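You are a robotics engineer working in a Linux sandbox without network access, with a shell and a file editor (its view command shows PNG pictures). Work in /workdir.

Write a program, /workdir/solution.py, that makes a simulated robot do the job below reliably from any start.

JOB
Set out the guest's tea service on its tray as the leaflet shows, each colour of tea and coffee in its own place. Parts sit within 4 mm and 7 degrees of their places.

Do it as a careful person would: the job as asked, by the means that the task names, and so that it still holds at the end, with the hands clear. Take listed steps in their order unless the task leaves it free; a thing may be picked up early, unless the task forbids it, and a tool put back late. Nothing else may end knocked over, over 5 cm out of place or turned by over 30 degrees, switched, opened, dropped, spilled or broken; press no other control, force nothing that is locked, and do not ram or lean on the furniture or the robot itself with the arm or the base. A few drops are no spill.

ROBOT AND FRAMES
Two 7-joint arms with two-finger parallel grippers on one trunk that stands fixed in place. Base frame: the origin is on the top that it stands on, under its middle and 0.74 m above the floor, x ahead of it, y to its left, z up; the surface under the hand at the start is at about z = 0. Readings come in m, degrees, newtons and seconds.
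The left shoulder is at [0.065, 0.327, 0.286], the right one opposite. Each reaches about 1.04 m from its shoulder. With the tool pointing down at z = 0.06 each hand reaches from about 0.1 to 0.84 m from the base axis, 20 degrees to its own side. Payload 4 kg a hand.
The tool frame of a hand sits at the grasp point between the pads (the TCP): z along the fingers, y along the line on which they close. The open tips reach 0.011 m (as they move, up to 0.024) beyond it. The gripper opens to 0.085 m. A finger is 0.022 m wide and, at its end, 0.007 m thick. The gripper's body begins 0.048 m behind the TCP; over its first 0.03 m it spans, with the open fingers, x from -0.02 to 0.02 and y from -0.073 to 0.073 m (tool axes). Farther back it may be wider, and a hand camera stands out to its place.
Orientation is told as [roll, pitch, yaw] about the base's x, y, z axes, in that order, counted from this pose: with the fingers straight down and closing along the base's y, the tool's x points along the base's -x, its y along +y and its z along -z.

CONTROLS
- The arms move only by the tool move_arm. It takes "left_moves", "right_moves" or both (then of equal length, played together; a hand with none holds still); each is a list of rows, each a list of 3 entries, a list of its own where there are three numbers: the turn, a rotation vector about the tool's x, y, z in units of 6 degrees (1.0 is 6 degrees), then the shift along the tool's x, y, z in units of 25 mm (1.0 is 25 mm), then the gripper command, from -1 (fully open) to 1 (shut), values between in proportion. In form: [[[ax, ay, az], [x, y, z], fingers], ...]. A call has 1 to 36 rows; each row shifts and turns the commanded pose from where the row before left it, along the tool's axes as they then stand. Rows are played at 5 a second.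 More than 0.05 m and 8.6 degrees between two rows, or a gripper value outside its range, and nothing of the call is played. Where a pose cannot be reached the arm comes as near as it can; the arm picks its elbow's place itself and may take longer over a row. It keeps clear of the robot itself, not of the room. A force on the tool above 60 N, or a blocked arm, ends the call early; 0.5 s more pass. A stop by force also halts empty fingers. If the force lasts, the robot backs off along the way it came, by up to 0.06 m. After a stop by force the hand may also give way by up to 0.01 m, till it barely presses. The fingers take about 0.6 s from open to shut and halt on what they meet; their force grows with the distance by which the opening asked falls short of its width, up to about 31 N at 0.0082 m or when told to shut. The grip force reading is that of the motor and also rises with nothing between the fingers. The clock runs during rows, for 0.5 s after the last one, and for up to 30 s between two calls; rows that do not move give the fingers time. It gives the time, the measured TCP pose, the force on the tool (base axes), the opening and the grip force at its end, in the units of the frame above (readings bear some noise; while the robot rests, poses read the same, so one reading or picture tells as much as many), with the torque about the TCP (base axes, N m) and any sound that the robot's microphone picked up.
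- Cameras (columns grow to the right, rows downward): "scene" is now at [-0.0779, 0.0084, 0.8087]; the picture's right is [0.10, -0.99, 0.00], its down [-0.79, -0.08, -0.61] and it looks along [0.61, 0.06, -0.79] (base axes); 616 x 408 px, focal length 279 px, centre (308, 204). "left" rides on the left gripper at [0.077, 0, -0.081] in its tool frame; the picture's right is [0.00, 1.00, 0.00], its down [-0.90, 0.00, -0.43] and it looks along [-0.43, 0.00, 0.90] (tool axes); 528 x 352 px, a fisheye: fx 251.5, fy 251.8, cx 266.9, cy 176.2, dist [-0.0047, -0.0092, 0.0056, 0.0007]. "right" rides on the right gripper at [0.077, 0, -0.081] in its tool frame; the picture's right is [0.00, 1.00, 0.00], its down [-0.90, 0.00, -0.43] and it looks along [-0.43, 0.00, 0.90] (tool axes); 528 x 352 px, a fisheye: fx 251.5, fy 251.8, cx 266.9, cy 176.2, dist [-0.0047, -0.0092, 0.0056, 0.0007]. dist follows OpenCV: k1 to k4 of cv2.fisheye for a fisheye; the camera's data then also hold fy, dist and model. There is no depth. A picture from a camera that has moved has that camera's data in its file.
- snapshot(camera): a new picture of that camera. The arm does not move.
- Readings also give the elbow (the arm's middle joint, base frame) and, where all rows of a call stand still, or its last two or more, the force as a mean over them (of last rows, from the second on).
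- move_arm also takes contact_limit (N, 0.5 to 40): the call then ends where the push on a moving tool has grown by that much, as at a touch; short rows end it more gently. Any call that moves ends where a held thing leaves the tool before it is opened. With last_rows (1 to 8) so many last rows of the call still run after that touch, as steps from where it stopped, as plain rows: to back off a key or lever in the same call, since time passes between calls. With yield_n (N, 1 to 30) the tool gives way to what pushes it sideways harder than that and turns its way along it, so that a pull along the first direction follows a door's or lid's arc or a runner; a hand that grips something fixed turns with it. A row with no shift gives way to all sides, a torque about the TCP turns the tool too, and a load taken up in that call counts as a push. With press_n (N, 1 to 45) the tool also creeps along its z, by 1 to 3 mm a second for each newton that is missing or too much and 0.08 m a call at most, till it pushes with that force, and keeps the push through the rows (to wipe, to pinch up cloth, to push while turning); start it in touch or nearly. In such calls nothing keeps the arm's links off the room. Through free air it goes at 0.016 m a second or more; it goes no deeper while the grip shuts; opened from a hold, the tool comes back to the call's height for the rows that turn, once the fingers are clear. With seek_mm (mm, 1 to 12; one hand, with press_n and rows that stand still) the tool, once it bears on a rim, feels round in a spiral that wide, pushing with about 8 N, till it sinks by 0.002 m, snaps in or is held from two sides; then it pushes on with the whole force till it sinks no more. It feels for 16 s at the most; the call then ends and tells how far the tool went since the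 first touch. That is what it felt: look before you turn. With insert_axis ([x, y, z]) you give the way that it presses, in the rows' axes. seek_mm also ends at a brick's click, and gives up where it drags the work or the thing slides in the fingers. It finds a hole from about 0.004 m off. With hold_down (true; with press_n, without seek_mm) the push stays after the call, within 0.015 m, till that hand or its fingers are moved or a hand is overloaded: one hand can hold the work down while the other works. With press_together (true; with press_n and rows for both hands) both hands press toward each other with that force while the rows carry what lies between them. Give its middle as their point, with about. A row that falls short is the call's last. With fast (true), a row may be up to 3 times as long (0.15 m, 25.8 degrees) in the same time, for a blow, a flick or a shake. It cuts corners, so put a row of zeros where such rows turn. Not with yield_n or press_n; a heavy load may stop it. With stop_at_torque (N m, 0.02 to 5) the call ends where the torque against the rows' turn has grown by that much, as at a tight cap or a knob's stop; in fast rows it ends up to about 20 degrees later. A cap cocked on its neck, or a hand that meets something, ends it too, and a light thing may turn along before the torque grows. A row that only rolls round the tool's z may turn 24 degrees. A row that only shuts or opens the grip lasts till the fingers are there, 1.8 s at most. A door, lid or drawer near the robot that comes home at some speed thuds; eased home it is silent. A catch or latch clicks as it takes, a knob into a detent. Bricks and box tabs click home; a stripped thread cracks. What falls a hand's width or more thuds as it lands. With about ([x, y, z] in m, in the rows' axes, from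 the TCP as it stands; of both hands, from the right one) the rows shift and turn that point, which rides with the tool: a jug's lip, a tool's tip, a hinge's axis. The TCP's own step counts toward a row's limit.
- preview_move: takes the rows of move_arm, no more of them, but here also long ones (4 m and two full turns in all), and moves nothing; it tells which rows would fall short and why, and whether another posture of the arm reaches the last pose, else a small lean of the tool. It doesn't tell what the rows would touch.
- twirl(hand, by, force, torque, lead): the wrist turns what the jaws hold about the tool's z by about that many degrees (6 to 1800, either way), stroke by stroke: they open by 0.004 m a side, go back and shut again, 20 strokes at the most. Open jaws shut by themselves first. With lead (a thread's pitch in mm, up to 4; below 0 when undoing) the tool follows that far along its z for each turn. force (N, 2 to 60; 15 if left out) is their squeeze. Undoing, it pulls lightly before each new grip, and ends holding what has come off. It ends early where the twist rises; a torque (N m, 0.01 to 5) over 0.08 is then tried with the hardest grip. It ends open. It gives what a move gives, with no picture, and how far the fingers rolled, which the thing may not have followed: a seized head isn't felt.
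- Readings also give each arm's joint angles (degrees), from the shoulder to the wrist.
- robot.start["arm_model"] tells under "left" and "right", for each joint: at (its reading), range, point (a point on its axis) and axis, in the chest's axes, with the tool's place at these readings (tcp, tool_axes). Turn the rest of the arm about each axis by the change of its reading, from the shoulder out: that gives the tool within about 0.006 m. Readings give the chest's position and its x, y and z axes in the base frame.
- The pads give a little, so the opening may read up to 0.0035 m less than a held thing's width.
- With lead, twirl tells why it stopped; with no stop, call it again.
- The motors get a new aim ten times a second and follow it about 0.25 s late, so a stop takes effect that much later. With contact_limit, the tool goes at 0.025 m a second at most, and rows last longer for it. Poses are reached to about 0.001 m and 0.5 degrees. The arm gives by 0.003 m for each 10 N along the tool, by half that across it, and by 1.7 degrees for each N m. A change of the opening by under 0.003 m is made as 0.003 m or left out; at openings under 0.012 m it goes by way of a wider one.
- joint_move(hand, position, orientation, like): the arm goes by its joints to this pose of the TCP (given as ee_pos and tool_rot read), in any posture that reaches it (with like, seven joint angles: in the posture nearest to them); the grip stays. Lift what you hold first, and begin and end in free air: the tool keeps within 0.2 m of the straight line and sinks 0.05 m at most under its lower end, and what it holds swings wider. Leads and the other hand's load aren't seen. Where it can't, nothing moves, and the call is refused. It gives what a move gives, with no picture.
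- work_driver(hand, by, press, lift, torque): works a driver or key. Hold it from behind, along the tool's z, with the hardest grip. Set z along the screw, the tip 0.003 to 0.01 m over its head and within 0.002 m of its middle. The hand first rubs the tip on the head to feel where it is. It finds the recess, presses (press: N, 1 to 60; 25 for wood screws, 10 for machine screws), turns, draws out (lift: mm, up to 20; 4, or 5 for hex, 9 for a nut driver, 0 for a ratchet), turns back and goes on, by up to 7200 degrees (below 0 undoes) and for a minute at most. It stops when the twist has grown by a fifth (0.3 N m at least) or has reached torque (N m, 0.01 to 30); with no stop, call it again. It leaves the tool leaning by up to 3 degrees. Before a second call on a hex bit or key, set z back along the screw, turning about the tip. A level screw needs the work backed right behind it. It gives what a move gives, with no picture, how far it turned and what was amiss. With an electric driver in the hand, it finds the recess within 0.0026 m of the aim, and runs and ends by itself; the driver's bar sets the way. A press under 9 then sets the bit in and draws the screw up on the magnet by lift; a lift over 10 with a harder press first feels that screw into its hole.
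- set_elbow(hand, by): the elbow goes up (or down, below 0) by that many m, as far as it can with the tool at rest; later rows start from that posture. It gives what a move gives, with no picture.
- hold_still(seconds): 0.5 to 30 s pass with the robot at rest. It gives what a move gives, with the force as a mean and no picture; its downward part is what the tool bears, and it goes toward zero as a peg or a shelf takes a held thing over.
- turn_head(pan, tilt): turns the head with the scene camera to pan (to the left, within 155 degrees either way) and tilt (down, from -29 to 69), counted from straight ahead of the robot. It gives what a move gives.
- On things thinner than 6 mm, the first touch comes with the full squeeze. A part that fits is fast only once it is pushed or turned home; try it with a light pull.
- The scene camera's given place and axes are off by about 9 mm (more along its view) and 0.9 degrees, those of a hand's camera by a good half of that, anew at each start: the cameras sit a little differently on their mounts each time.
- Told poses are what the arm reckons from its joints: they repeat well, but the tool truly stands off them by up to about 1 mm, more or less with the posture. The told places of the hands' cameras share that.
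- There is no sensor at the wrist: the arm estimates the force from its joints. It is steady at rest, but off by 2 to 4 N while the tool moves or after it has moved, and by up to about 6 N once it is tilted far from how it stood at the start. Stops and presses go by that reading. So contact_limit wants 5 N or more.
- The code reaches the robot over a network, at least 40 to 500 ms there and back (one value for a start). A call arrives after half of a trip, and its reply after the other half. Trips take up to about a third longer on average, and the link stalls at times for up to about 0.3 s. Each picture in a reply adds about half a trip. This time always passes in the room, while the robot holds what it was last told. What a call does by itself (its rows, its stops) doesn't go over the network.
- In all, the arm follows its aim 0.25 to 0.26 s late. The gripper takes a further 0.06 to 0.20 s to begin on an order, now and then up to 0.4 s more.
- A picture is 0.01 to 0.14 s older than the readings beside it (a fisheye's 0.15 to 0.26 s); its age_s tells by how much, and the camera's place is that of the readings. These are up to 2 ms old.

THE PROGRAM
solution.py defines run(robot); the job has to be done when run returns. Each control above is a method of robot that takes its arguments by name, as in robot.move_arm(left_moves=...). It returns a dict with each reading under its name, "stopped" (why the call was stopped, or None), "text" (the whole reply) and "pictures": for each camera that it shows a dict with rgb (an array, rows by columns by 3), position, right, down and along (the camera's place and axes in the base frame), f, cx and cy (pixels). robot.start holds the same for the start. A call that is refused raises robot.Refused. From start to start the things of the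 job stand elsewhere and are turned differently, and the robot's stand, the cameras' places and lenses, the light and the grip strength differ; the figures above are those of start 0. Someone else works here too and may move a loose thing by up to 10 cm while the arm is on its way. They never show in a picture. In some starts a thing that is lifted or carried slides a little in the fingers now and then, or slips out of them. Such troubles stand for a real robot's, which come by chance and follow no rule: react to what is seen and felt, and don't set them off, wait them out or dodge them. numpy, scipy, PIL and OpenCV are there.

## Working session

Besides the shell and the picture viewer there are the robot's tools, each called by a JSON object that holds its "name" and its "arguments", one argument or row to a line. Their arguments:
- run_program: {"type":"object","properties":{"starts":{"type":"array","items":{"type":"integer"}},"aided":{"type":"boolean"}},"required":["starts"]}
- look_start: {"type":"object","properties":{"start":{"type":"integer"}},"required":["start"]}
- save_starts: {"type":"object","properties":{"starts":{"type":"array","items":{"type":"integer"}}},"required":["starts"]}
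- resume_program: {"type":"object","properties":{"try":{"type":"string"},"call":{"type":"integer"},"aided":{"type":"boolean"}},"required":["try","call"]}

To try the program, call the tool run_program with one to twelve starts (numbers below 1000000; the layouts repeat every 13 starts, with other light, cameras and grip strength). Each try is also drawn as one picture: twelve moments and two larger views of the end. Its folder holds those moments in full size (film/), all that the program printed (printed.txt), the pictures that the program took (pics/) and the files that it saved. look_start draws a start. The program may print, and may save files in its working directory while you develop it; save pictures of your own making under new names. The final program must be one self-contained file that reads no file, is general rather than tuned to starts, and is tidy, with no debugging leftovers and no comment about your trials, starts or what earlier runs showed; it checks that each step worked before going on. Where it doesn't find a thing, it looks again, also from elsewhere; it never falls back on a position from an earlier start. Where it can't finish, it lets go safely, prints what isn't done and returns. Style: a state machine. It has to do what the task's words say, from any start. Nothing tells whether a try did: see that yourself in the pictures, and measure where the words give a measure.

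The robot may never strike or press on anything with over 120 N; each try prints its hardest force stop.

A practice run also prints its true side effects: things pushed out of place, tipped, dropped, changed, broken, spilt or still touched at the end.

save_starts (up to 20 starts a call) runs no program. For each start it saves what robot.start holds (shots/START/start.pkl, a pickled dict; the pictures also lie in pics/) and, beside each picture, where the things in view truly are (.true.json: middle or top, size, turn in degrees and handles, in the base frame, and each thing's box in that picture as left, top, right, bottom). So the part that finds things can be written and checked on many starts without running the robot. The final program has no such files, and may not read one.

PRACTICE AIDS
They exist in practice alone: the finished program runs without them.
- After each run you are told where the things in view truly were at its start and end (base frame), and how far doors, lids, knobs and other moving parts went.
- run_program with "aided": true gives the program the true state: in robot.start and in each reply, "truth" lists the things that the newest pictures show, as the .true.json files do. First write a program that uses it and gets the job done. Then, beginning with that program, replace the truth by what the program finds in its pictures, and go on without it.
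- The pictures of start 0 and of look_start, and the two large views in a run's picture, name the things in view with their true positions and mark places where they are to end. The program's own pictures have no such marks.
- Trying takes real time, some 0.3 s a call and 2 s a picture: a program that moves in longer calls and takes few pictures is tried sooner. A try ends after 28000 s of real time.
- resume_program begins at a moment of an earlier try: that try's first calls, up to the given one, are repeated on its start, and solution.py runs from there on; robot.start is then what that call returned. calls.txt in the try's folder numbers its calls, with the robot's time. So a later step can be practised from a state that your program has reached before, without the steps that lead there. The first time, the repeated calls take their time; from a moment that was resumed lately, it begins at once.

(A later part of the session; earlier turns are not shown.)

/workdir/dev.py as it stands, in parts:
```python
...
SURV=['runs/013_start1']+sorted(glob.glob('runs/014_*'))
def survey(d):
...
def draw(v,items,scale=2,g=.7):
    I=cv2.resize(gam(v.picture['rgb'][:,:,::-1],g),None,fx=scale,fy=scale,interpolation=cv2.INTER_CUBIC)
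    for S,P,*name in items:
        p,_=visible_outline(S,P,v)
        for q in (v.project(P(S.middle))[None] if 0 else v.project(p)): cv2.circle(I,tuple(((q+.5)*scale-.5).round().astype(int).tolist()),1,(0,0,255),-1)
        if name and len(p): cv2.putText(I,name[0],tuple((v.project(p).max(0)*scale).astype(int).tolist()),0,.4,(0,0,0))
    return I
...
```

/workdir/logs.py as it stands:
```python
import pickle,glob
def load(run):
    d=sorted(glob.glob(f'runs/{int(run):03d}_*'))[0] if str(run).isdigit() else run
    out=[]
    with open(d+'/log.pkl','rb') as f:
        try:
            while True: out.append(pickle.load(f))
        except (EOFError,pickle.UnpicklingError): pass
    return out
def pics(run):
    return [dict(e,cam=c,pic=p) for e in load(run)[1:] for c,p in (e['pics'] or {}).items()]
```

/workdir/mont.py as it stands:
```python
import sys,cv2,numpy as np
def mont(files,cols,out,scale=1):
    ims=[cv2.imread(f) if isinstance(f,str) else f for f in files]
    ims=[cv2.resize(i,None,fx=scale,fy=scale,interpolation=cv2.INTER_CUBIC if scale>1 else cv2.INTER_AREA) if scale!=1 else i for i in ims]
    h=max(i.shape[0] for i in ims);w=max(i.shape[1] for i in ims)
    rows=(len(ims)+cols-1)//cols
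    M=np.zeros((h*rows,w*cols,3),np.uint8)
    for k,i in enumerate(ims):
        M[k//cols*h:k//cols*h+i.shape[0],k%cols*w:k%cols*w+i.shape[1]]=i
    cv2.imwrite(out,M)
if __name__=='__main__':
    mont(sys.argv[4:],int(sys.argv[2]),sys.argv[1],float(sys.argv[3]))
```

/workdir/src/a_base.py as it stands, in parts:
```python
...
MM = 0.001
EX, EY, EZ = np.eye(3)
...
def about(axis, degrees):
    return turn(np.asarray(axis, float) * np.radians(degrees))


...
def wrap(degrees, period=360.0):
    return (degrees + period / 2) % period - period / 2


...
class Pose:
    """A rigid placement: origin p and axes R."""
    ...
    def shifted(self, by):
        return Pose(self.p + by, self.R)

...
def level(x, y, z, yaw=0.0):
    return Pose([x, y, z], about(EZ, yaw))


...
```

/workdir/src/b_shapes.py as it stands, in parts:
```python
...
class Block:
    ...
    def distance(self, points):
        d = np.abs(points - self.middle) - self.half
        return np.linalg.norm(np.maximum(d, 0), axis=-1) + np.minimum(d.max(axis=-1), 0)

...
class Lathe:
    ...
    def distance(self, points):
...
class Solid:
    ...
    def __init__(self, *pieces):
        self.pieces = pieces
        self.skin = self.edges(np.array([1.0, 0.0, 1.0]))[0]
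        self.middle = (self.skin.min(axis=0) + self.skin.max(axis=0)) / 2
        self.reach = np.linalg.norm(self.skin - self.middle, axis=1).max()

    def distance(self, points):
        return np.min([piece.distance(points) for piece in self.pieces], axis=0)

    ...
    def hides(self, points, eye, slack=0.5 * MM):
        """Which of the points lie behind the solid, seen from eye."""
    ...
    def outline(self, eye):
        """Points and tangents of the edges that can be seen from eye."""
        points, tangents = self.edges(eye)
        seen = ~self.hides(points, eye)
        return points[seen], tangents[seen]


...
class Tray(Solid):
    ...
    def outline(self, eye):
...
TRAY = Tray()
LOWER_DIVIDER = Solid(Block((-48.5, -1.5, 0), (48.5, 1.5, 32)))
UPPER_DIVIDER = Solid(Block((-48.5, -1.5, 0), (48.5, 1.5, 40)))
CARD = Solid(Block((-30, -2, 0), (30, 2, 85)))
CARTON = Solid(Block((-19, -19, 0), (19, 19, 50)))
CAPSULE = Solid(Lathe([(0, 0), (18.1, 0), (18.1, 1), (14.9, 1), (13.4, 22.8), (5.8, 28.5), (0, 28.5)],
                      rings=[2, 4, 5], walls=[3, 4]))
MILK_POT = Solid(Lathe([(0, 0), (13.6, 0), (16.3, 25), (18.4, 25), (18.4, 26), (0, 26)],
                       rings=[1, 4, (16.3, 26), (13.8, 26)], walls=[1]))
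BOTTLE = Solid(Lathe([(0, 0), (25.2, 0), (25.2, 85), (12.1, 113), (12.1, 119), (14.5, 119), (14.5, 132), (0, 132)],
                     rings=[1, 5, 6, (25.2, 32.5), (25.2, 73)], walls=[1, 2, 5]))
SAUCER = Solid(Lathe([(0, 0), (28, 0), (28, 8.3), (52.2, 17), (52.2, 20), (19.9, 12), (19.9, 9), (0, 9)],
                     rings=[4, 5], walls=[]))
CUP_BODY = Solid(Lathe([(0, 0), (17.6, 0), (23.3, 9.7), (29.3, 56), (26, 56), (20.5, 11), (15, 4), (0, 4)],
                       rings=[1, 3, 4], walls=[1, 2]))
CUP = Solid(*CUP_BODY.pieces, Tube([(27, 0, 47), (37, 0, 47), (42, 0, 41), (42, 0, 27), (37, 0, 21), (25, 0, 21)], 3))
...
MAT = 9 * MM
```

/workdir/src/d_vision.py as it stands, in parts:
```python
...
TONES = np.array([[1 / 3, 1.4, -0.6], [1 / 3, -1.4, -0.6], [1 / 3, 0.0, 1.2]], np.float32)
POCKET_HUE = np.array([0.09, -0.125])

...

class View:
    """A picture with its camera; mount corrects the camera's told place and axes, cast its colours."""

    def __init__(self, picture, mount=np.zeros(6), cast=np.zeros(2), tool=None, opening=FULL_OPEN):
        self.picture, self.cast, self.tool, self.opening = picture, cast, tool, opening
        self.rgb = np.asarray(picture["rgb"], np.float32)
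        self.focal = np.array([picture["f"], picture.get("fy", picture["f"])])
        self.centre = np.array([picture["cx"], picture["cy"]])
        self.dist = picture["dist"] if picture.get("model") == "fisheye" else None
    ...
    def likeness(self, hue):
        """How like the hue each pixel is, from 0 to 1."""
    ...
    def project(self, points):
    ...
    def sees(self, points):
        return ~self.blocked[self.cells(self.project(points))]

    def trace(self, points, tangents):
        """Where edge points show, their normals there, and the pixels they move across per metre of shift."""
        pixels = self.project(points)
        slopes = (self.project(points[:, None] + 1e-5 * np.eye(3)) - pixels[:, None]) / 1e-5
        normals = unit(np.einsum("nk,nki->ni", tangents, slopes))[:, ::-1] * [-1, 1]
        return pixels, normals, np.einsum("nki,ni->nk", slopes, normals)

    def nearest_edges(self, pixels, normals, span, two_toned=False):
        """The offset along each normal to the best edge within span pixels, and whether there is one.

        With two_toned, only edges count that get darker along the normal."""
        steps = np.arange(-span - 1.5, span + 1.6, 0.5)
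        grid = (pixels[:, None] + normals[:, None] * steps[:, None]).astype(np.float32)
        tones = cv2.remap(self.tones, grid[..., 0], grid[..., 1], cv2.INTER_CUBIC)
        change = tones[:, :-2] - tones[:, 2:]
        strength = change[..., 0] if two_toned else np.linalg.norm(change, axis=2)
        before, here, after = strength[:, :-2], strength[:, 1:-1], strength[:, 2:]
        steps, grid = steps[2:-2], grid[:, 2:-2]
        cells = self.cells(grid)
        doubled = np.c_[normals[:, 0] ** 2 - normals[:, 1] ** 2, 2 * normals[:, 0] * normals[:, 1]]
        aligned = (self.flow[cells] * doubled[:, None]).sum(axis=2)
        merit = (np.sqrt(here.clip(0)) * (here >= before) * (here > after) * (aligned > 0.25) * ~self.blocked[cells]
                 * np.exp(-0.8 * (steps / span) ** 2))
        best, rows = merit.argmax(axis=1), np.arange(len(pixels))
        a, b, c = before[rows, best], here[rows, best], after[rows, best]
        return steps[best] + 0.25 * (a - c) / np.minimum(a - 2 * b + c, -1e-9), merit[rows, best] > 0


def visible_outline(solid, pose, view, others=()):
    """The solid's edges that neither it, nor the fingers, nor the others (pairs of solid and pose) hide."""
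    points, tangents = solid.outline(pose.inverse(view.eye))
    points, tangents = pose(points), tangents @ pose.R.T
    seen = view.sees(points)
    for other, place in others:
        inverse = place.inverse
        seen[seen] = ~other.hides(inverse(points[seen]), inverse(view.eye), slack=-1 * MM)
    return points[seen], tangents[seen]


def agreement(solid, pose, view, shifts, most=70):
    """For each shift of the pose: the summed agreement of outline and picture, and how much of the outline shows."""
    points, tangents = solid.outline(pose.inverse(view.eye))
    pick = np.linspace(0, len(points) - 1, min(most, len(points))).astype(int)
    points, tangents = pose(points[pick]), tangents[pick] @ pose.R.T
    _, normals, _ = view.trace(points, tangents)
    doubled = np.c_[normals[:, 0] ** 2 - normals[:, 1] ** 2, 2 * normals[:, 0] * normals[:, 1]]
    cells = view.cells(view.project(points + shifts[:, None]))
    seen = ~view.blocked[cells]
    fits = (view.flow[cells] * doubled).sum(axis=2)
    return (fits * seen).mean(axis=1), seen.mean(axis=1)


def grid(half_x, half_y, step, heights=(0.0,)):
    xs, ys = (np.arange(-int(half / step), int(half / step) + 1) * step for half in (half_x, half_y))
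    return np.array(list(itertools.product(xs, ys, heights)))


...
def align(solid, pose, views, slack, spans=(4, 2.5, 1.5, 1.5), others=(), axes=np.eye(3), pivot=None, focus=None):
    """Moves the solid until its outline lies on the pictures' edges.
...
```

```bash
cd /workdir && python - <<'E'
s=open('src/d_vision.py').read()
s=s.replace("POCKET_HUE = np.array([0.09, -0.125])","POCKET_HUE = np.array([0.065, -0.115])")
open('src/d_vision.py','w').write(s)
s=open('src/b_shapes.py').read()
s=s.replace("""        self.reach = np.linalg.norm(self.skin - self.middle, axis=1).max()
""","""        self.reach = np.linalg.norm(self.skin - self.middle, axis=1).max()
        spread = self.skin[np.linspace(0, len(self.skin) - 1, 40).astype(int)] - self.middle
        self.core = self.middle + spread * np.resize([0.25, 0.5, 0.75], 40)[:, None]
""")
open('src/b_shapes.py','w').write(s)
E
cat > src/e_parts.py <<'E'


# --------------------------------------------------------------------------- the parts and their places

@dataclass(frozen=True)
class Hold:
    """How the jaws take a part, in mm and in the part's frame."""

    width: float
    squeeze: float
    spots: tuple
    depths: tuple
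    yaws: tuple = (0,)
    pitches: tuple = (0, 10, -10, 20, -20, 30, -30, 45, -45, 60, -60)


@dataclass(frozen=True, eq=False)
class Kind:
    """A sort of part.

    hue: its palest and deepest colour as (log r/g, log b/g), and the spread about them.
    fold: in how many turns about its upright axis it looks the same (0 for round).
    lying: the tilts at which it rests when it has fallen over."""

    name: str
    solid: Solid
    hue: tuple
    fold: int
    lying: tuple
    hold: Hold
    body: Solid = None


WHITE = ((0.0, 0.02), (0.0, -0.02), 0.028)
BY_SIDES = Hold(37.4, 4.5, ((0, 0, 46),), (10, 7, 4))
BY_WAIST = Hold(28.4, 4.5, ((0, 0, 15),), (6,))

LOWER = Kind("lower divider", LOWER_DIVIDER, ((0.14, -0.28), (0.2, -0.6), 0.06), 2, (90,),
             Hold(3, 3, ((0, 0, 24),), (8,)))
UPPER = Kind("upper divider", UPPER_DIVIDER, ((0.3, 0.06), (0.7, 0.02), 0.07), 2, (90,),
             Hold(3, 3, ((17, 0, 30), (-17, 0, 30)), (10,)))
BREAKFAST = Kind("breakfast tea", CARTON, ((0.65, -0.06), (1.1, -0.08), 0.08), 4, (90,), BY_SIDES)
MINT = Kind("mint tea", CARTON, ((-0.35, -0.29), (-0.6, -0.5), 0.07), 4, (90,), BY_SIDES)
CAMOMILE = Kind("camomile tea", CARTON, ((0.13, -0.72), (0.17, -1.15), 0.07), 4, (90,), BY_SIDES)
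BERRY = Kind("berry tea", CARTON, ((0.23, 0.4), (0.42, 0.7), 0.07), 4, (90,), BY_SIDES)
MILK = Kind("milk pot", MILK_POT, ((0.0, 0.0), (-0.05, 0.09), 0.035), 0, (79, 180),
            Hold(36.4, 4.0, ((0, 0, 25.5),), (13, 9, 6)))
TEAL = Kind("teal capsule", CAPSULE, ((-0.7, 0.03), (-2.6, 0.1), 0.14), 0, (102,), BY_WAIST)
GOLD = Kind("gold capsule", CAPSULE, ((0.12, -0.42), (0.25, -1.1), 0.09), 0, (102,), BY_WAIST)
WELCOME = Kind("welcome card", CARD, ((0.0, -0.04), (0.025, -0.085), 0.022), 2, (90,),
               Hold(4, 4, ((0, 0, 72),), (12,)))
WATER = Kind("water bottle", BOTTLE, ((-0.22, 0.17), (-0.36, 0.25), 0.03), 0, (90,),
             Hold(29, 12, ((0, 0, 125.5), ), (13,)))
PLATE = Kind("saucer", SAUCER, WHITE, 0, (),
             Hold(34, 9, ((0, 34.5, 12), (0, -34.5, 12)), (2.5,), pitches=(0,)))
COFFEE_CUP = Kind("cup", CUP, WHITE, 1, (84,),
                  Hold(56, 9, ((0, 0, 50),), (18,), yaws=tuple(range(0, 360, 20))), CUP_BODY)


@dataclass(eq=False)
class Thing:
    """A part where it was seen last."""

    kind: Kind
    pose: Pose
    merit: float = 0.0

    @property
    def middle(self):
        return self.pose(self.kind.solid.middle)

    @property
    def shape(self):
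        return self.kind.solid, self.pose
E
cat > src/f_finding.py <<'E'


# --------------------------------------------------------------------------- finding the parts

CELL = 3 * MM
TILE = 0.05


def supports(tray, points):
    """Two heights for each point at which a part may stand there: table and mat, or tray deck and pocket floor."""
    local = tray.inverse(points)
    top = np.max([np.where((np.abs(local[:, :2] - piece.middle[:2]) < piece.half[:2]).all(axis=1), 2 * piece.half[2], 0)
                  for piece in TRAY.pieces], axis=0)
    return np.c_[top, np.full(len(points), MAT)]


def best_views(views, point, most=3):
    """The views that show a point best, each with a weight."""
    weighed = [(view.eye[2] ** 0.5 / np.linalg.norm(view.eye - point) ** 2.5, view) for view in views
               if view.sees(point + grid(0.02, 0.02, 0.02)).mean() > 0.4]
    weighed = sorted(weighed, key=lambda pair: -pair[0])[:most]
    return [(weight / weighed[0][0], view) for weight, view in weighed]


def merit(kind, pose, views, others=()):
    """How well the pictures bear out the part at this pose: its edges, its colour, and how much of it shows."""
    edges = colour = shown = tinted = 0.0
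    for weight, view in best_views(views, pose(kind.solid.middle)):
        points, tangents = visible_outline(kind.solid, pose, view, others)
        if len(points) > 5:
            pixels, normals, _ = view.trace(points, tangents)
            share = weight / len(kind.solid.outline(pose.inverse(view.eye))[0])
            edges += share * (view.flow[view.cells(pixels)] * doubled(normals)).sum()
            shown += share * len(points)
        core = pose(kind.solid.core)
        core = core[unhidden(core, view, others)]
        colour += weight * view.likeness(kind.hue)[view.cells(view.project(core))].sum()
        tinted += weight * len(core)
    return edges / (shown + 0.1), colour / (tinted + 2), shown


def stances(kind, fallen):
    """The ways a part may be turned, standing or lying."""
    step = np.degrees(4.5 * MM / kind.solid.reach)
    if fallen:
        return [about(EZ, yaw) @ about(EY, tilt) @ about(EZ, 90) for tilt in kind.lying
                for yaw in (np.arange(0, 360, 1.4 * step) if tilt < 180 else [0])]
    return [about(EZ, yaw) for yaw in (np.arange(0, 360 / kind.fold, step) if kind.fold > 1 else [0])]


def rest_height(solid, R):
    return -(solid.skin @ R[2]).min()


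def suspects(kind, fallen, cells, views, tray):
    """The poses at which the part's outline and colour best match the pictures, best first."""
    body, turns = kind.body or kind.solid, stances(kind, fallen)
    if not turns:
        return []
    floors = supports(tray, cells)
    middles = cells + EZ * (floors.mean(axis=1) + rest_height(body, turns[0]) + body.middle @ turns[0][2])[:, None]
    tint, weights = np.zeros(len(cells)), np.full(len(cells), 1.0)
    for view in views:
        at = view.cells(view.project(middles))
        weight = ~view.blocked[at] / np.linalg.norm(middles - view.eye, axis=1) ** 2
        tint += weight * cv2.GaussianBlur(view.likeness(kind.hue), (0, 0), 2.0)[at]
        weights += weight
    tint /= weights
    chosen = np.flatnonzero(tint > 0.22)
    keys = np.floor(cells[chosen, :2] / TILE) @ [1000, 1]
    tiles = sorted((chosen[keys == key] for key in np.unique(keys)), key=lambda tile: -np.sort(tint[tile])[-30:].sum())
    found = []
    for tile in tiles[:200 if len(turns) == 1 else 14]:
        spots = np.vstack([cells[tile] + EZ * floors[tile, k, None] for k in (0, 1)])
        centre, seeing, best = spots.mean(axis=0), best_views(views, middles[tile].mean(axis=0)), []
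        for R in turns:
            pose = Pose(centre - R @ body.middle * [1, 1, 0] + EZ * rest_height(body, R), R)
            total, shown = np.zeros(len(spots)), 0.25
            for weight, view in seeing:
                fits, seen = agreement(body, pose, view, spots - centre, most=50)
                total, shown = total + weight * fits, shown + weight * seen
            score = total / shown + 0.2 * np.tile(tint[tile], 2)
            best.append((score.max(), pose.shifted(spots[score.argmax()] - centre)))
        found += sorted(best, key=lambda pair: -pair[0])[:2 if fallen else 1]
    return [pose for _, pose in sorted(found, key=lambda pair: -pair[0])]


def with_handle(kind, pose, views):
    """Turns a cup about its axis to where the pictures show its handle."""
    def score(candidate):
        edges, _, _ = merit(kind, candidate, views)
        return edges

    turned = [pose @ Pose(R=about(EZ, spin)) for spin in range(0, 360, 6)]
    return max((candidate for candidate in turned if candidate(kind.solid.skin)[:, 2].min() > -6 * MM),
               key=score, default=pose)


def settle(kind, pose, views, tray, others=(), spans=(4, 2.5, 1.5, 1.5)):
    """Fits a part to the pictures; one that comes out nearly upright is stood level on what is under it."""
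    views = [view for _, view in best_views(views, pose(kind.solid.middle))]
    spin = 6 if kind.fold else 0
    pose = align(kind.solid, pose, views, (6, 6, 4, 10, 10, spin), spans, others, axes=pose.R).pose
    floor = min(supports(tray, pose.p[None])[0], key=lambda z: abs(z - pose.p[2]))
    if pose.tilt < 6 and abs(pose.p[2] - floor) < 3.5 * MM:
        middle = pose(kind.solid.middle)
        pose = level(*middle[:2], floor, pose.yaw) @ Pose(-kind.solid.middle * [1, 1, 0])
        pose = align(kind.solid, pose, views, (4, 4, 0, 0, 0, spin), spans[-2:], others).pose
    return pose


def overlap(thing, other):
    """How deep one part reaches into the other."""
    return -min(b.kind.solid.distance(b.pose.inverse(a.pose(np.vstack([a.kind.solid.core, a.kind.solid.skin])))).min()
                for a, b in ((thing, other), (other, thing)))


def credible(edges, colour, shown):
    return shown > 0.4 and edges > 0.25 and colour > 0.2


def detect(wanted, views, tray, known, cells, fallen=False):
    """Looks in the views for the wanted parts (a list of kinds), clear of the known ones."""
    for thing in known:
        near = np.flatnonzero(np.linalg.norm(cells - thing.middle * [1, 1, 0], axis=1) < thing.kind.solid.reach)
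        inside = thing.kind.solid.distance(thing.pose.inverse(cells[near] + EZ * thing.middle[2])) < 3 * MM
        cells = np.delete(cells, near[inside], axis=0)
    shapes, guesses = [thing.shape for thing in known], []
    for kind in dict.fromkeys(wanted):
        for pose in suspects(kind, fallen, cells, views, tray)[:2 * wanted.count(kind) + 3]:
            near = [shape for shape in shapes if np.linalg.norm(shape[1].p - pose.p) < 0.15]
            if kind.body:
                seeing = [view for _, view in best_views(views, pose.p)]
                pose = with_handle(kind, align(kind.body, pose, seeing, (6, 6, 4, 8, 8, 0), axes=pose.R).pose, seeing)
            pose = settle(kind, pose, views, tray, near)
            edges, colour, shown = merit(kind, pose, views, near)
            DEBUG.append((kind.name, fallen, pose, edges, colour, shown))
            if credible(edges, colour, shown):
                guesses.append(Thing(kind, pose, edges + 0.3 * colour))
    wanted, found = list(wanted), []
    for guess in sorted(guesses, key=lambda thing: -thing.merit):
        if guess.kind in wanted and all(np.linalg.norm(guess.middle - other.middle) > 0.15
                                        or overlap(guess, other) < 2.5 * MM
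                                        and np.linalg.norm(guess.middle - other.middle) > 0.015
                                        for other in known + found):
            wanted.remove(guess.kind)
            found.append(guess)
    return found
DEBUG=[]
E
python - <<'E'
s=open('/workdir/src/d_vision.py').read()
s=s.replace('''        doubled = np.c_[normals[:, 0] ** 2 - normals[:, 1] ** 2, 2 * normals[:, 0] * normals[:, 1]]
        aligned = (self.flow[cells] * doubled[:, None]).sum(axis=2)''','''        aligned = (self.flow[cells] * doubled(normals)[:, None]).sum(axis=2)''')
s=s.replace('''    doubled = np.c_[normals[:, 0] ** 2 - normals[:, 1] ** 2, 2 * normals[:, 0] * normals[:, 1]]
''','').replace("(view.flow[cells] * doubled)","(view.flow[cells] * doubled(normals))")
s=s.replace('''class View:''','''def doubled(normals):
    """Directions with their angles doubled, so that opposite ones agree."""
    return np.c_[normals[:, 0] ** 2 - normals[:, 1] ** 2, 2 * normals[:, 0] * normals[:, 1]]


class View:''')
a=s.index("def visible_outline"); b=s.index("def agreement")
s=s[:a]+'''def unhidden(points, view, others):
    """Which of the points neither the fingers nor the others (pairs of solid and pose) hide."""
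    seen = view.sees(points)
    for other, place in others:
        inverse = place.inverse
        seen[seen] = ~other.hides(inverse(points[seen]), inverse(view.eye), slack=-1 * MM)
    return seen


def visible_outline(solid, pose, view, others=()):
    """Points and tangents of the solid's edges that show in the view."""
    points, tangents = solid.outline(pose.inverse(view.eye))
    points, tangents = pose(points), tangents @ pose.R.T
    seen = unhidden(points, view, others)
    return points[seen], tangents[seen]


'''+s[b:]
open('/workdir/src/d_vision.py','w').write(s)
E
cat > t2.py <<'E'
from dev import *
from multiprocessing import Pool
ALL=[LOWER,UPPER,BREAKFAST,MINT,CAMOMILE,BERRY,MILK,MILK,TEAL,TEAL,GOLD,GOLD,WELCOME,WATER,WATER,PLATE,PLATE,COFFEE_CUP,COFFEE_CUP]
def job(d):
    cv2.setNumThreads(1)
    V,tray,T=survey(d); t0=time.time(); DEBUG.clear(); o=''
    cells=tray(grid(.3,.53,CELL)+[-.06,-.06,0]); loc=tray.inverse(cells)
    cells=cells[~((loc[:,0]<.125)&(abs(loc[:,1])<.165))]
    F=detect(ALL,V,tray,[],cells); w=list(ALL)
    for f in F: w.remove(f.kind)
    t1=time.time()
    if w:
        F2=detect(w,V,tray,F,cells,True); F+=F2
        for f in F2: w.remove(f.kind)
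    o+=f"{d[-7:]} {t1-t0:.1f}+{time.time()-t1:.1f}s missing {[k.name for k in w]}\n"
    R=[]
    for f in F:
        t=min(T,key=lambda t:np.linalg.norm(f.middle-t['centre'])); e=np.linalg.norm(f.middle-t['centre'])/MM
        R.append((f.kind.name,*merit(f.kind,f.pose,V),e))
        if f.pose.tilt>0 or 2.5<e<20 or(e>=20 and f.kind not in(MILK,TEAL)) or (f.kind.fold and abs(wrap(f.pose.yaw-t['yaw'],360/f.kind.fold))>3): o+=f"    {f.kind.name} {f.middle.round(3)} tilt {f.pose.tilt:.0f} yaw {f.pose.yaw:.0f} m {f.merit:.2f} | {t['name']} err {e:.1f} tilt {t['tilt']} yaw {t['yaw']}\n"
    false=[(n,e,c,s) for n,fa,p,e,c,s in DEBUG if all(f.kind.name!=n or np.linalg.norm(f.pose.p-p.p)>.03 for f in F)]
    S=sorted([v for v in V if v.tag=='survey'],key=lambda v:v.eye[1])
    return o,R,false,[draw(v,[(*f.shape,f.kind.name[:4]) for f in F],1) for v in(S[-1],S[1])]
if __name__=='__main__':
    with Pool(2) as p: res=p.map(job,[SURV[int(i)] for i in sys.argv[1:]] or SURV)
    print(''.join(r[0] for r in res))
    for n in dict.fromkeys(k.name for k in ALL):
        a=np.array([x[1:] for r in res for x in r[1] if x[0]==n]).reshape(-1,4); b=sorted([x[1:] for r in res for x in r[2] if x[0]==n],key=lambda x:-x[0]-.3*x[1])[:3]
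        if len(a): print(n.ljust(14),'edges',np.percentile(a[:,0],[0,10,50]).round(2),'col',np.percentile(a[:,1],[0,10,50]).round(2),'false',np.array(b).round(2).tolist())
    mont([i for r in res for i in r[3]][:12],3,'v/a.png')
E
OMP_NUM_THREADS=1 python t2.py
```

```text
_start1 18.8+0.0s missing []
    saucer [0.573 0.016 0.025] tilt 0 yaw -0 m 0.96 | saucer err 6.1 tilt 0 yaw 90.0
    saucer [0.449 0.016 0.025] tilt 0 yaw -0 m 0.92 | saucer err 6.1 tilt 0 yaw 90.0
    cup [0.723 0.196 0.028] tilt 0 yaw -72 m 0.83 | coffee cup err 14.4 tilt 0 yaw 77.0
    cup [ 0.672 -0.078  0.025] tilt 8 yaw -75 m 0.55 | coffee cup err 7.6 tilt 86 yaw -30.0
    welcome card [ 0.704 -0.198  0.042] tilt 0 yaw 121 m 0.48 | coffee cup err 122.3 tilt 86 yaw -30.0
start13 20.7+0.0s missing []
    saucer [ 0.576 -0.292  0.025] tilt 0 yaw -0 m 0.97 | saucer err 6.1 tilt 0 yaw 93.0
    saucer [ 0.45  -0.299  0.025] tilt 0 yaw -0 m 0.94 | saucer err 6.2 tilt 0 yaw 93.0
    cup [ 0.697 -0.304  0.037] tilt 0 yaw -149 m 0.88 | coffee cup err 3.1 tilt 0 yaw -148.0
    welcome card [ 0.754 -0.127  0.048] tilt 8 yaw 91 m 0.57 | coffee cup err 103.8 tilt 0 yaw 93.0
start15 18.8+0.0s missing []
    saucer [ 0.574 -0.036  0.025] tilt 0 yaw -0 m 0.96 | saucer err 6.2 tilt 0 yaw 90.0
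    saucer [ 0.448 -0.037  0.025] tilt 0 yaw -0 m 0.90 | saucer err 6.2 tilt 0 yaw 90.0
    cup [ 0.677 -0.05   0.037] tilt 0 yaw 90 m 0.83 | coffee cup err 3.3 tilt 0 yaw 90.0
    gold capsule [0.711 0.733 0.02 ] tilt 1 yaw 0 m 0.80 | coffee capsule err 3.6 tilt 19 yaw -109.0
    cup [0.706 0.16  0.028] tilt 0 yaw -80 m 0.77 | coffee cup err 0.6 tilt 0 yaw -83.0
    welcome card [ 0.73  -0.165  0.042] tilt 0 yaw 176 m 0.42 | coffee cup err 129.6 tilt 0 yaw 90.0
start17 19.9+0.0s missing []
    saucer [ 0.574 -0.036  0.025] tilt 0 yaw -0 m 1.01 | saucer err 6.0 tilt 0 yaw 90.0
    saucer [ 0.448 -0.036  0.025] tilt 0 yaw 0 m 0.95 | saucer err 6.1 tilt 0 yaw 90.0
    gold capsule [0.63  0.733 0.024] tilt 0 yaw 0 m 0.81 | coffee capsule err 5.9 tilt 19 yaw -176.0
    welcome card [0.753 0.148 0.046] tilt 8 yaw 91 m 0.54 | coffee cup err 114.8 tilt 0 yaw 90.0
start18 19.0+0.0s missing []
    saucer [ 0.573 -0.034  0.025] tilt 0 yaw 0 m 0.99 | saucer err 6.1 tilt 0 yaw 90.0
    saucer [ 0.447 -0.035  0.025] tilt 0 yaw 0 m 0.91 | saucer err 6.0 tilt 0 yaw 90.0
    cup [ 0.734 -0.039  0.028] tilt 0 yaw -77 m 0.81 | coffee cup err 2.2 tilt 0 yaw -81.0
    welcome card [0.751 0.482 0.048] tilt 9 yaw 90 m 0.54 | coffee capsule err 93.3 tilt 0 yaw 115.0
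start19 19.8+5.1s missing []
    saucer [0.573 0.115 0.025] tilt 0 yaw 0 m 0.97 | saucer err 6.1 tilt 0 yaw 90.0
    saucer [0.448 0.115 0.025] tilt 0 yaw 0 m 0.91 | saucer err 6.0 tilt 0 yaw 90.0
    cup [0.726 0.109 0.029] tilt 16 yaw 137 m 0.75 | coffee cup err 6.3 tilt 0 yaw 133.0
    water bottle [0.539 0.236 0.075] tilt 0 yaw -0 m 0.71 | small water bottle err 2.9 tilt 0 yaw -151.0
    welcome card [0.637 0.903 0.01 ] tilt 90 yaw 90 m 0.43 | berry tea carton err 119.3 tilt 0 yaw 7.0
start21 20.7+3.4s missing []
    saucer [0.579 0.085 0.025] tilt 0 yaw -0 m 1.03 | saucer err 6.1 tilt 0 yaw 89.0
    saucer [0.453 0.087 0.025] tilt 0 yaw -0 m 0.99 | saucer err 6.0 tilt 0 yaw 89.0
    gold capsule [0.727 0.709 0.021] tilt 20 yaw -0 m 0.91 | coffee capsule err 2.2 tilt 20 yaw -142.0
    welcome card [0.648 0.9   0.012] tilt 84 yaw -180 m 0.40 | berry tea carton err 103.2 tilt 0 yaw -140.0
start22 17.7+4.2s missing ['welcome card']
    saucer [0.574 0.115 0.025] tilt 0 yaw 0 m 1.02 | saucer err 6.0 tilt 0 yaw 90.0
    saucer [0.448 0.115 0.025] tilt 0 yaw 0 m 0.98 | saucer err 6.0 tilt 0 yaw 90.0
    gold capsule [0.72  0.787 0.022] tilt 21 yaw 0 m 0.92 | coffee capsule err 1.8 tilt 22 yaw -140.0
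    water bottle [0.422 0.232 0.066] tilt 0 yaw 0 m 0.81 | small water bottle err 10.5 tilt 0 yaw 90.0
    cup [0.724 0.319 0.028] tilt 0 yaw -55 m 0.80 | coffee cup err 14.5 tilt 0 yaw 84.0
start23 19.6+0.0s missing []
    saucer [0.573 0.115 0.025] tilt 0 yaw 0 m 0.97 | saucer err 6.1 tilt 0 yaw 90.0
    saucer [0.447 0.115 0.025] tilt 0 yaw 0 m 0.95 | saucer err 6.0 tilt 0 yaw 90.0
    welcome card [ 0.755 -0.01   0.043] tilt 8 yaw 86 m 0.64 | coffee cup err 45.1 tilt 86 yaw -148.0
    cup [0.731 0.017 0.034] tilt 7 yaw -68 m 0.60 | coffee cup err 13.3 tilt 86 yaw -148.0
start24 17.3+4.3s missing []
    saucer [ 0.574 -0.396  0.025] tilt 0 yaw 0 m 1.03 | saucer err 6.3 tilt 0 yaw 93.0
    saucer [ 0.449 -0.402  0.021] tilt 7 yaw 0 m 0.92 | saucer err 3.0 tilt 0 yaw 93.0
    cup [ 0.727 -0.372  0.028] tilt 0 yaw -169 m 0.78 | coffee cup err 2.1 tilt 0 yaw -165.0
    cup [ 0.725 -0.102  0.028] tilt 0 yaw -31 m 0.74 | coffee cup err 12.5 tilt 0 yaw 89.0
    welcome card [0.611 0.403 0.01 ] tilt 90 yaw 90 m 0.45 | berry tea carton err 95.8 tilt 0 yaw 90.0
start25 19.5+0.0s missing []
    camomile tea [0.547 0.569 0.034] tilt 0 yaw -3 m 0.98 | camomile tea carton err 2.6 tilt 0 yaw -93.0
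    upper divider [0.477 0.622 0.029] tilt 0 yaw 90 m 0.95 | upper divider err 2.8 tilt 0 yaw 90.0
    breakfast tea [0.545 0.662 0.034] tilt 0 yaw 1 m 0.94 | breakfast tea carton err 2.6 tilt 0 yaw 90.0
    berry tea [0.545 0.735 0.034] tilt 0 yaw 1 m 0.93 | berry tea carton err 2.8 tilt 0 yaw 90.0
    saucer [0.572 0.015 0.025] tilt 0 yaw 0 m 0.92 | saucer err 6.3 tilt 0 yaw 90.0
    lower divider [0.417 0.622 0.025] tilt 0 yaw 90 m 0.89 | lower divider err 3.1 tilt 0 yaw 90.0
    mint tea [0.482 0.724 0.034] tilt 0 yaw 45 m 0.88 | mint tea carton err 2.7 tilt 0 yaw 135.0
    saucer [0.446 0.016 0.025] tilt 0 yaw 0 m 0.87 | saucer err 6.3 tilt 0 yaw 90.0
    cup [0.701 0.004 0.041] tilt 8 yaw -73 m 0.84 | coffee cup err 15.9 tilt 0 yaw 86.0
    cup [0.735 0.329 0.028] tilt 0 yaw -16 m 0.80 | coffee cup err 12.4 tilt 0 yaw 113.0
    gold capsule [0.72  0.658 0.015] tilt 0 yaw -0 m 0.76 | coffee capsule err 5.5 tilt 22 yaw 83.0
    welcome card [ 0.75  -0.22   0.051] tilt 12 yaw 90 m 0.63 | coffee cup err 244.9 tilt 0 yaw 86.0

lower divider  edges [0.68 0.69 0.72] col [0.41 0.47 0.58] false [[0.43, 0.76, 2.49], [0.49, 0.18, 2.22], [0.51, 0.06, 2.05]]
upper divider  edges [0.69 0.72 0.74] col [0.49 0.6  0.73] false [[0.42, 0.71, 2.38], [0.4, 0.64, 1.8], [0.37, 0.53, 2.01]]
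breakfast tea  edges [0.62 0.63 0.69] col [0.71 0.73 0.8 ] false [[0.34, 0.18, 2.09], [0.33, 0.18, 2.09], [0.28, 0.25, 1.96]]
mint tea       edges [0.61 0.62 0.65] col [0.7  0.71 0.76] false [[0.27, 0.22, 1.64], [0.23, 0.24, 1.73], [0.19, 0.19, 1.64]]
camomile tea   edges [0.71 0.72 0.74] col [0.73 0.73 0.76] false [[0.46, 0.29, 1.71], [0.27, 0.21, 2.22], [0.21, 0.24, 1.12]]
berry tea      edges [0.49 0.61 0.69] col [0.78 0.79 0.82] false [[0.27, 0.18, 1.78], [0.24, 0.17, 1.78], [0.23, 0.2, 1.43]]
milk pot       edges [0.59 0.63 0.73] col [0.47 0.55 0.69] false [[0.33, 0.87, 1.59], [0.3, 0.98, 2.32], [0.29, 0.98, 2.31]]
teal capsule   edges [0.58 0.66 0.71] col [0.91 0.91 0.94] false [[-0.02, 0.04, 1.72]]
gold capsule   edges [0.51 0.59 0.7 ] col [0.73 0.82 0.9 ] false [[0.28, 0.52, 2.1], [0.29, 0.51, 2.1], [0.26, 0.6, 2.19]]
welcome card   edges [0.25 0.26 0.32] col [0.2  0.4  0.64] false [[0.41, 0.43, 2.38], [0.32, 0.73, 2.26], [0.3, 0.68, 2.86]]
water bottle   edges [0.42 0.49 0.56] col [0.36 0.5  0.59] false [[0.22, 0.45, 2.5], [0.24, 0.12, 1.92], [0.19, 0.22, 2.14]]
saucer         edges [0.58 0.62 0.67] col [0.94 0.95 0.96] false [[0.18, 0.89, 2.34], [0.18, 0.86, 2.12], [0.17, 0.87, 2.37]]
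cup            edges [0.27 0.51 0.6 ] col [0.61 0.69 0.79] false [[0.54, 0.51, 1.0], [0.58, 0.33, 1.65], [0.55, 0.23, 2.89]]
```

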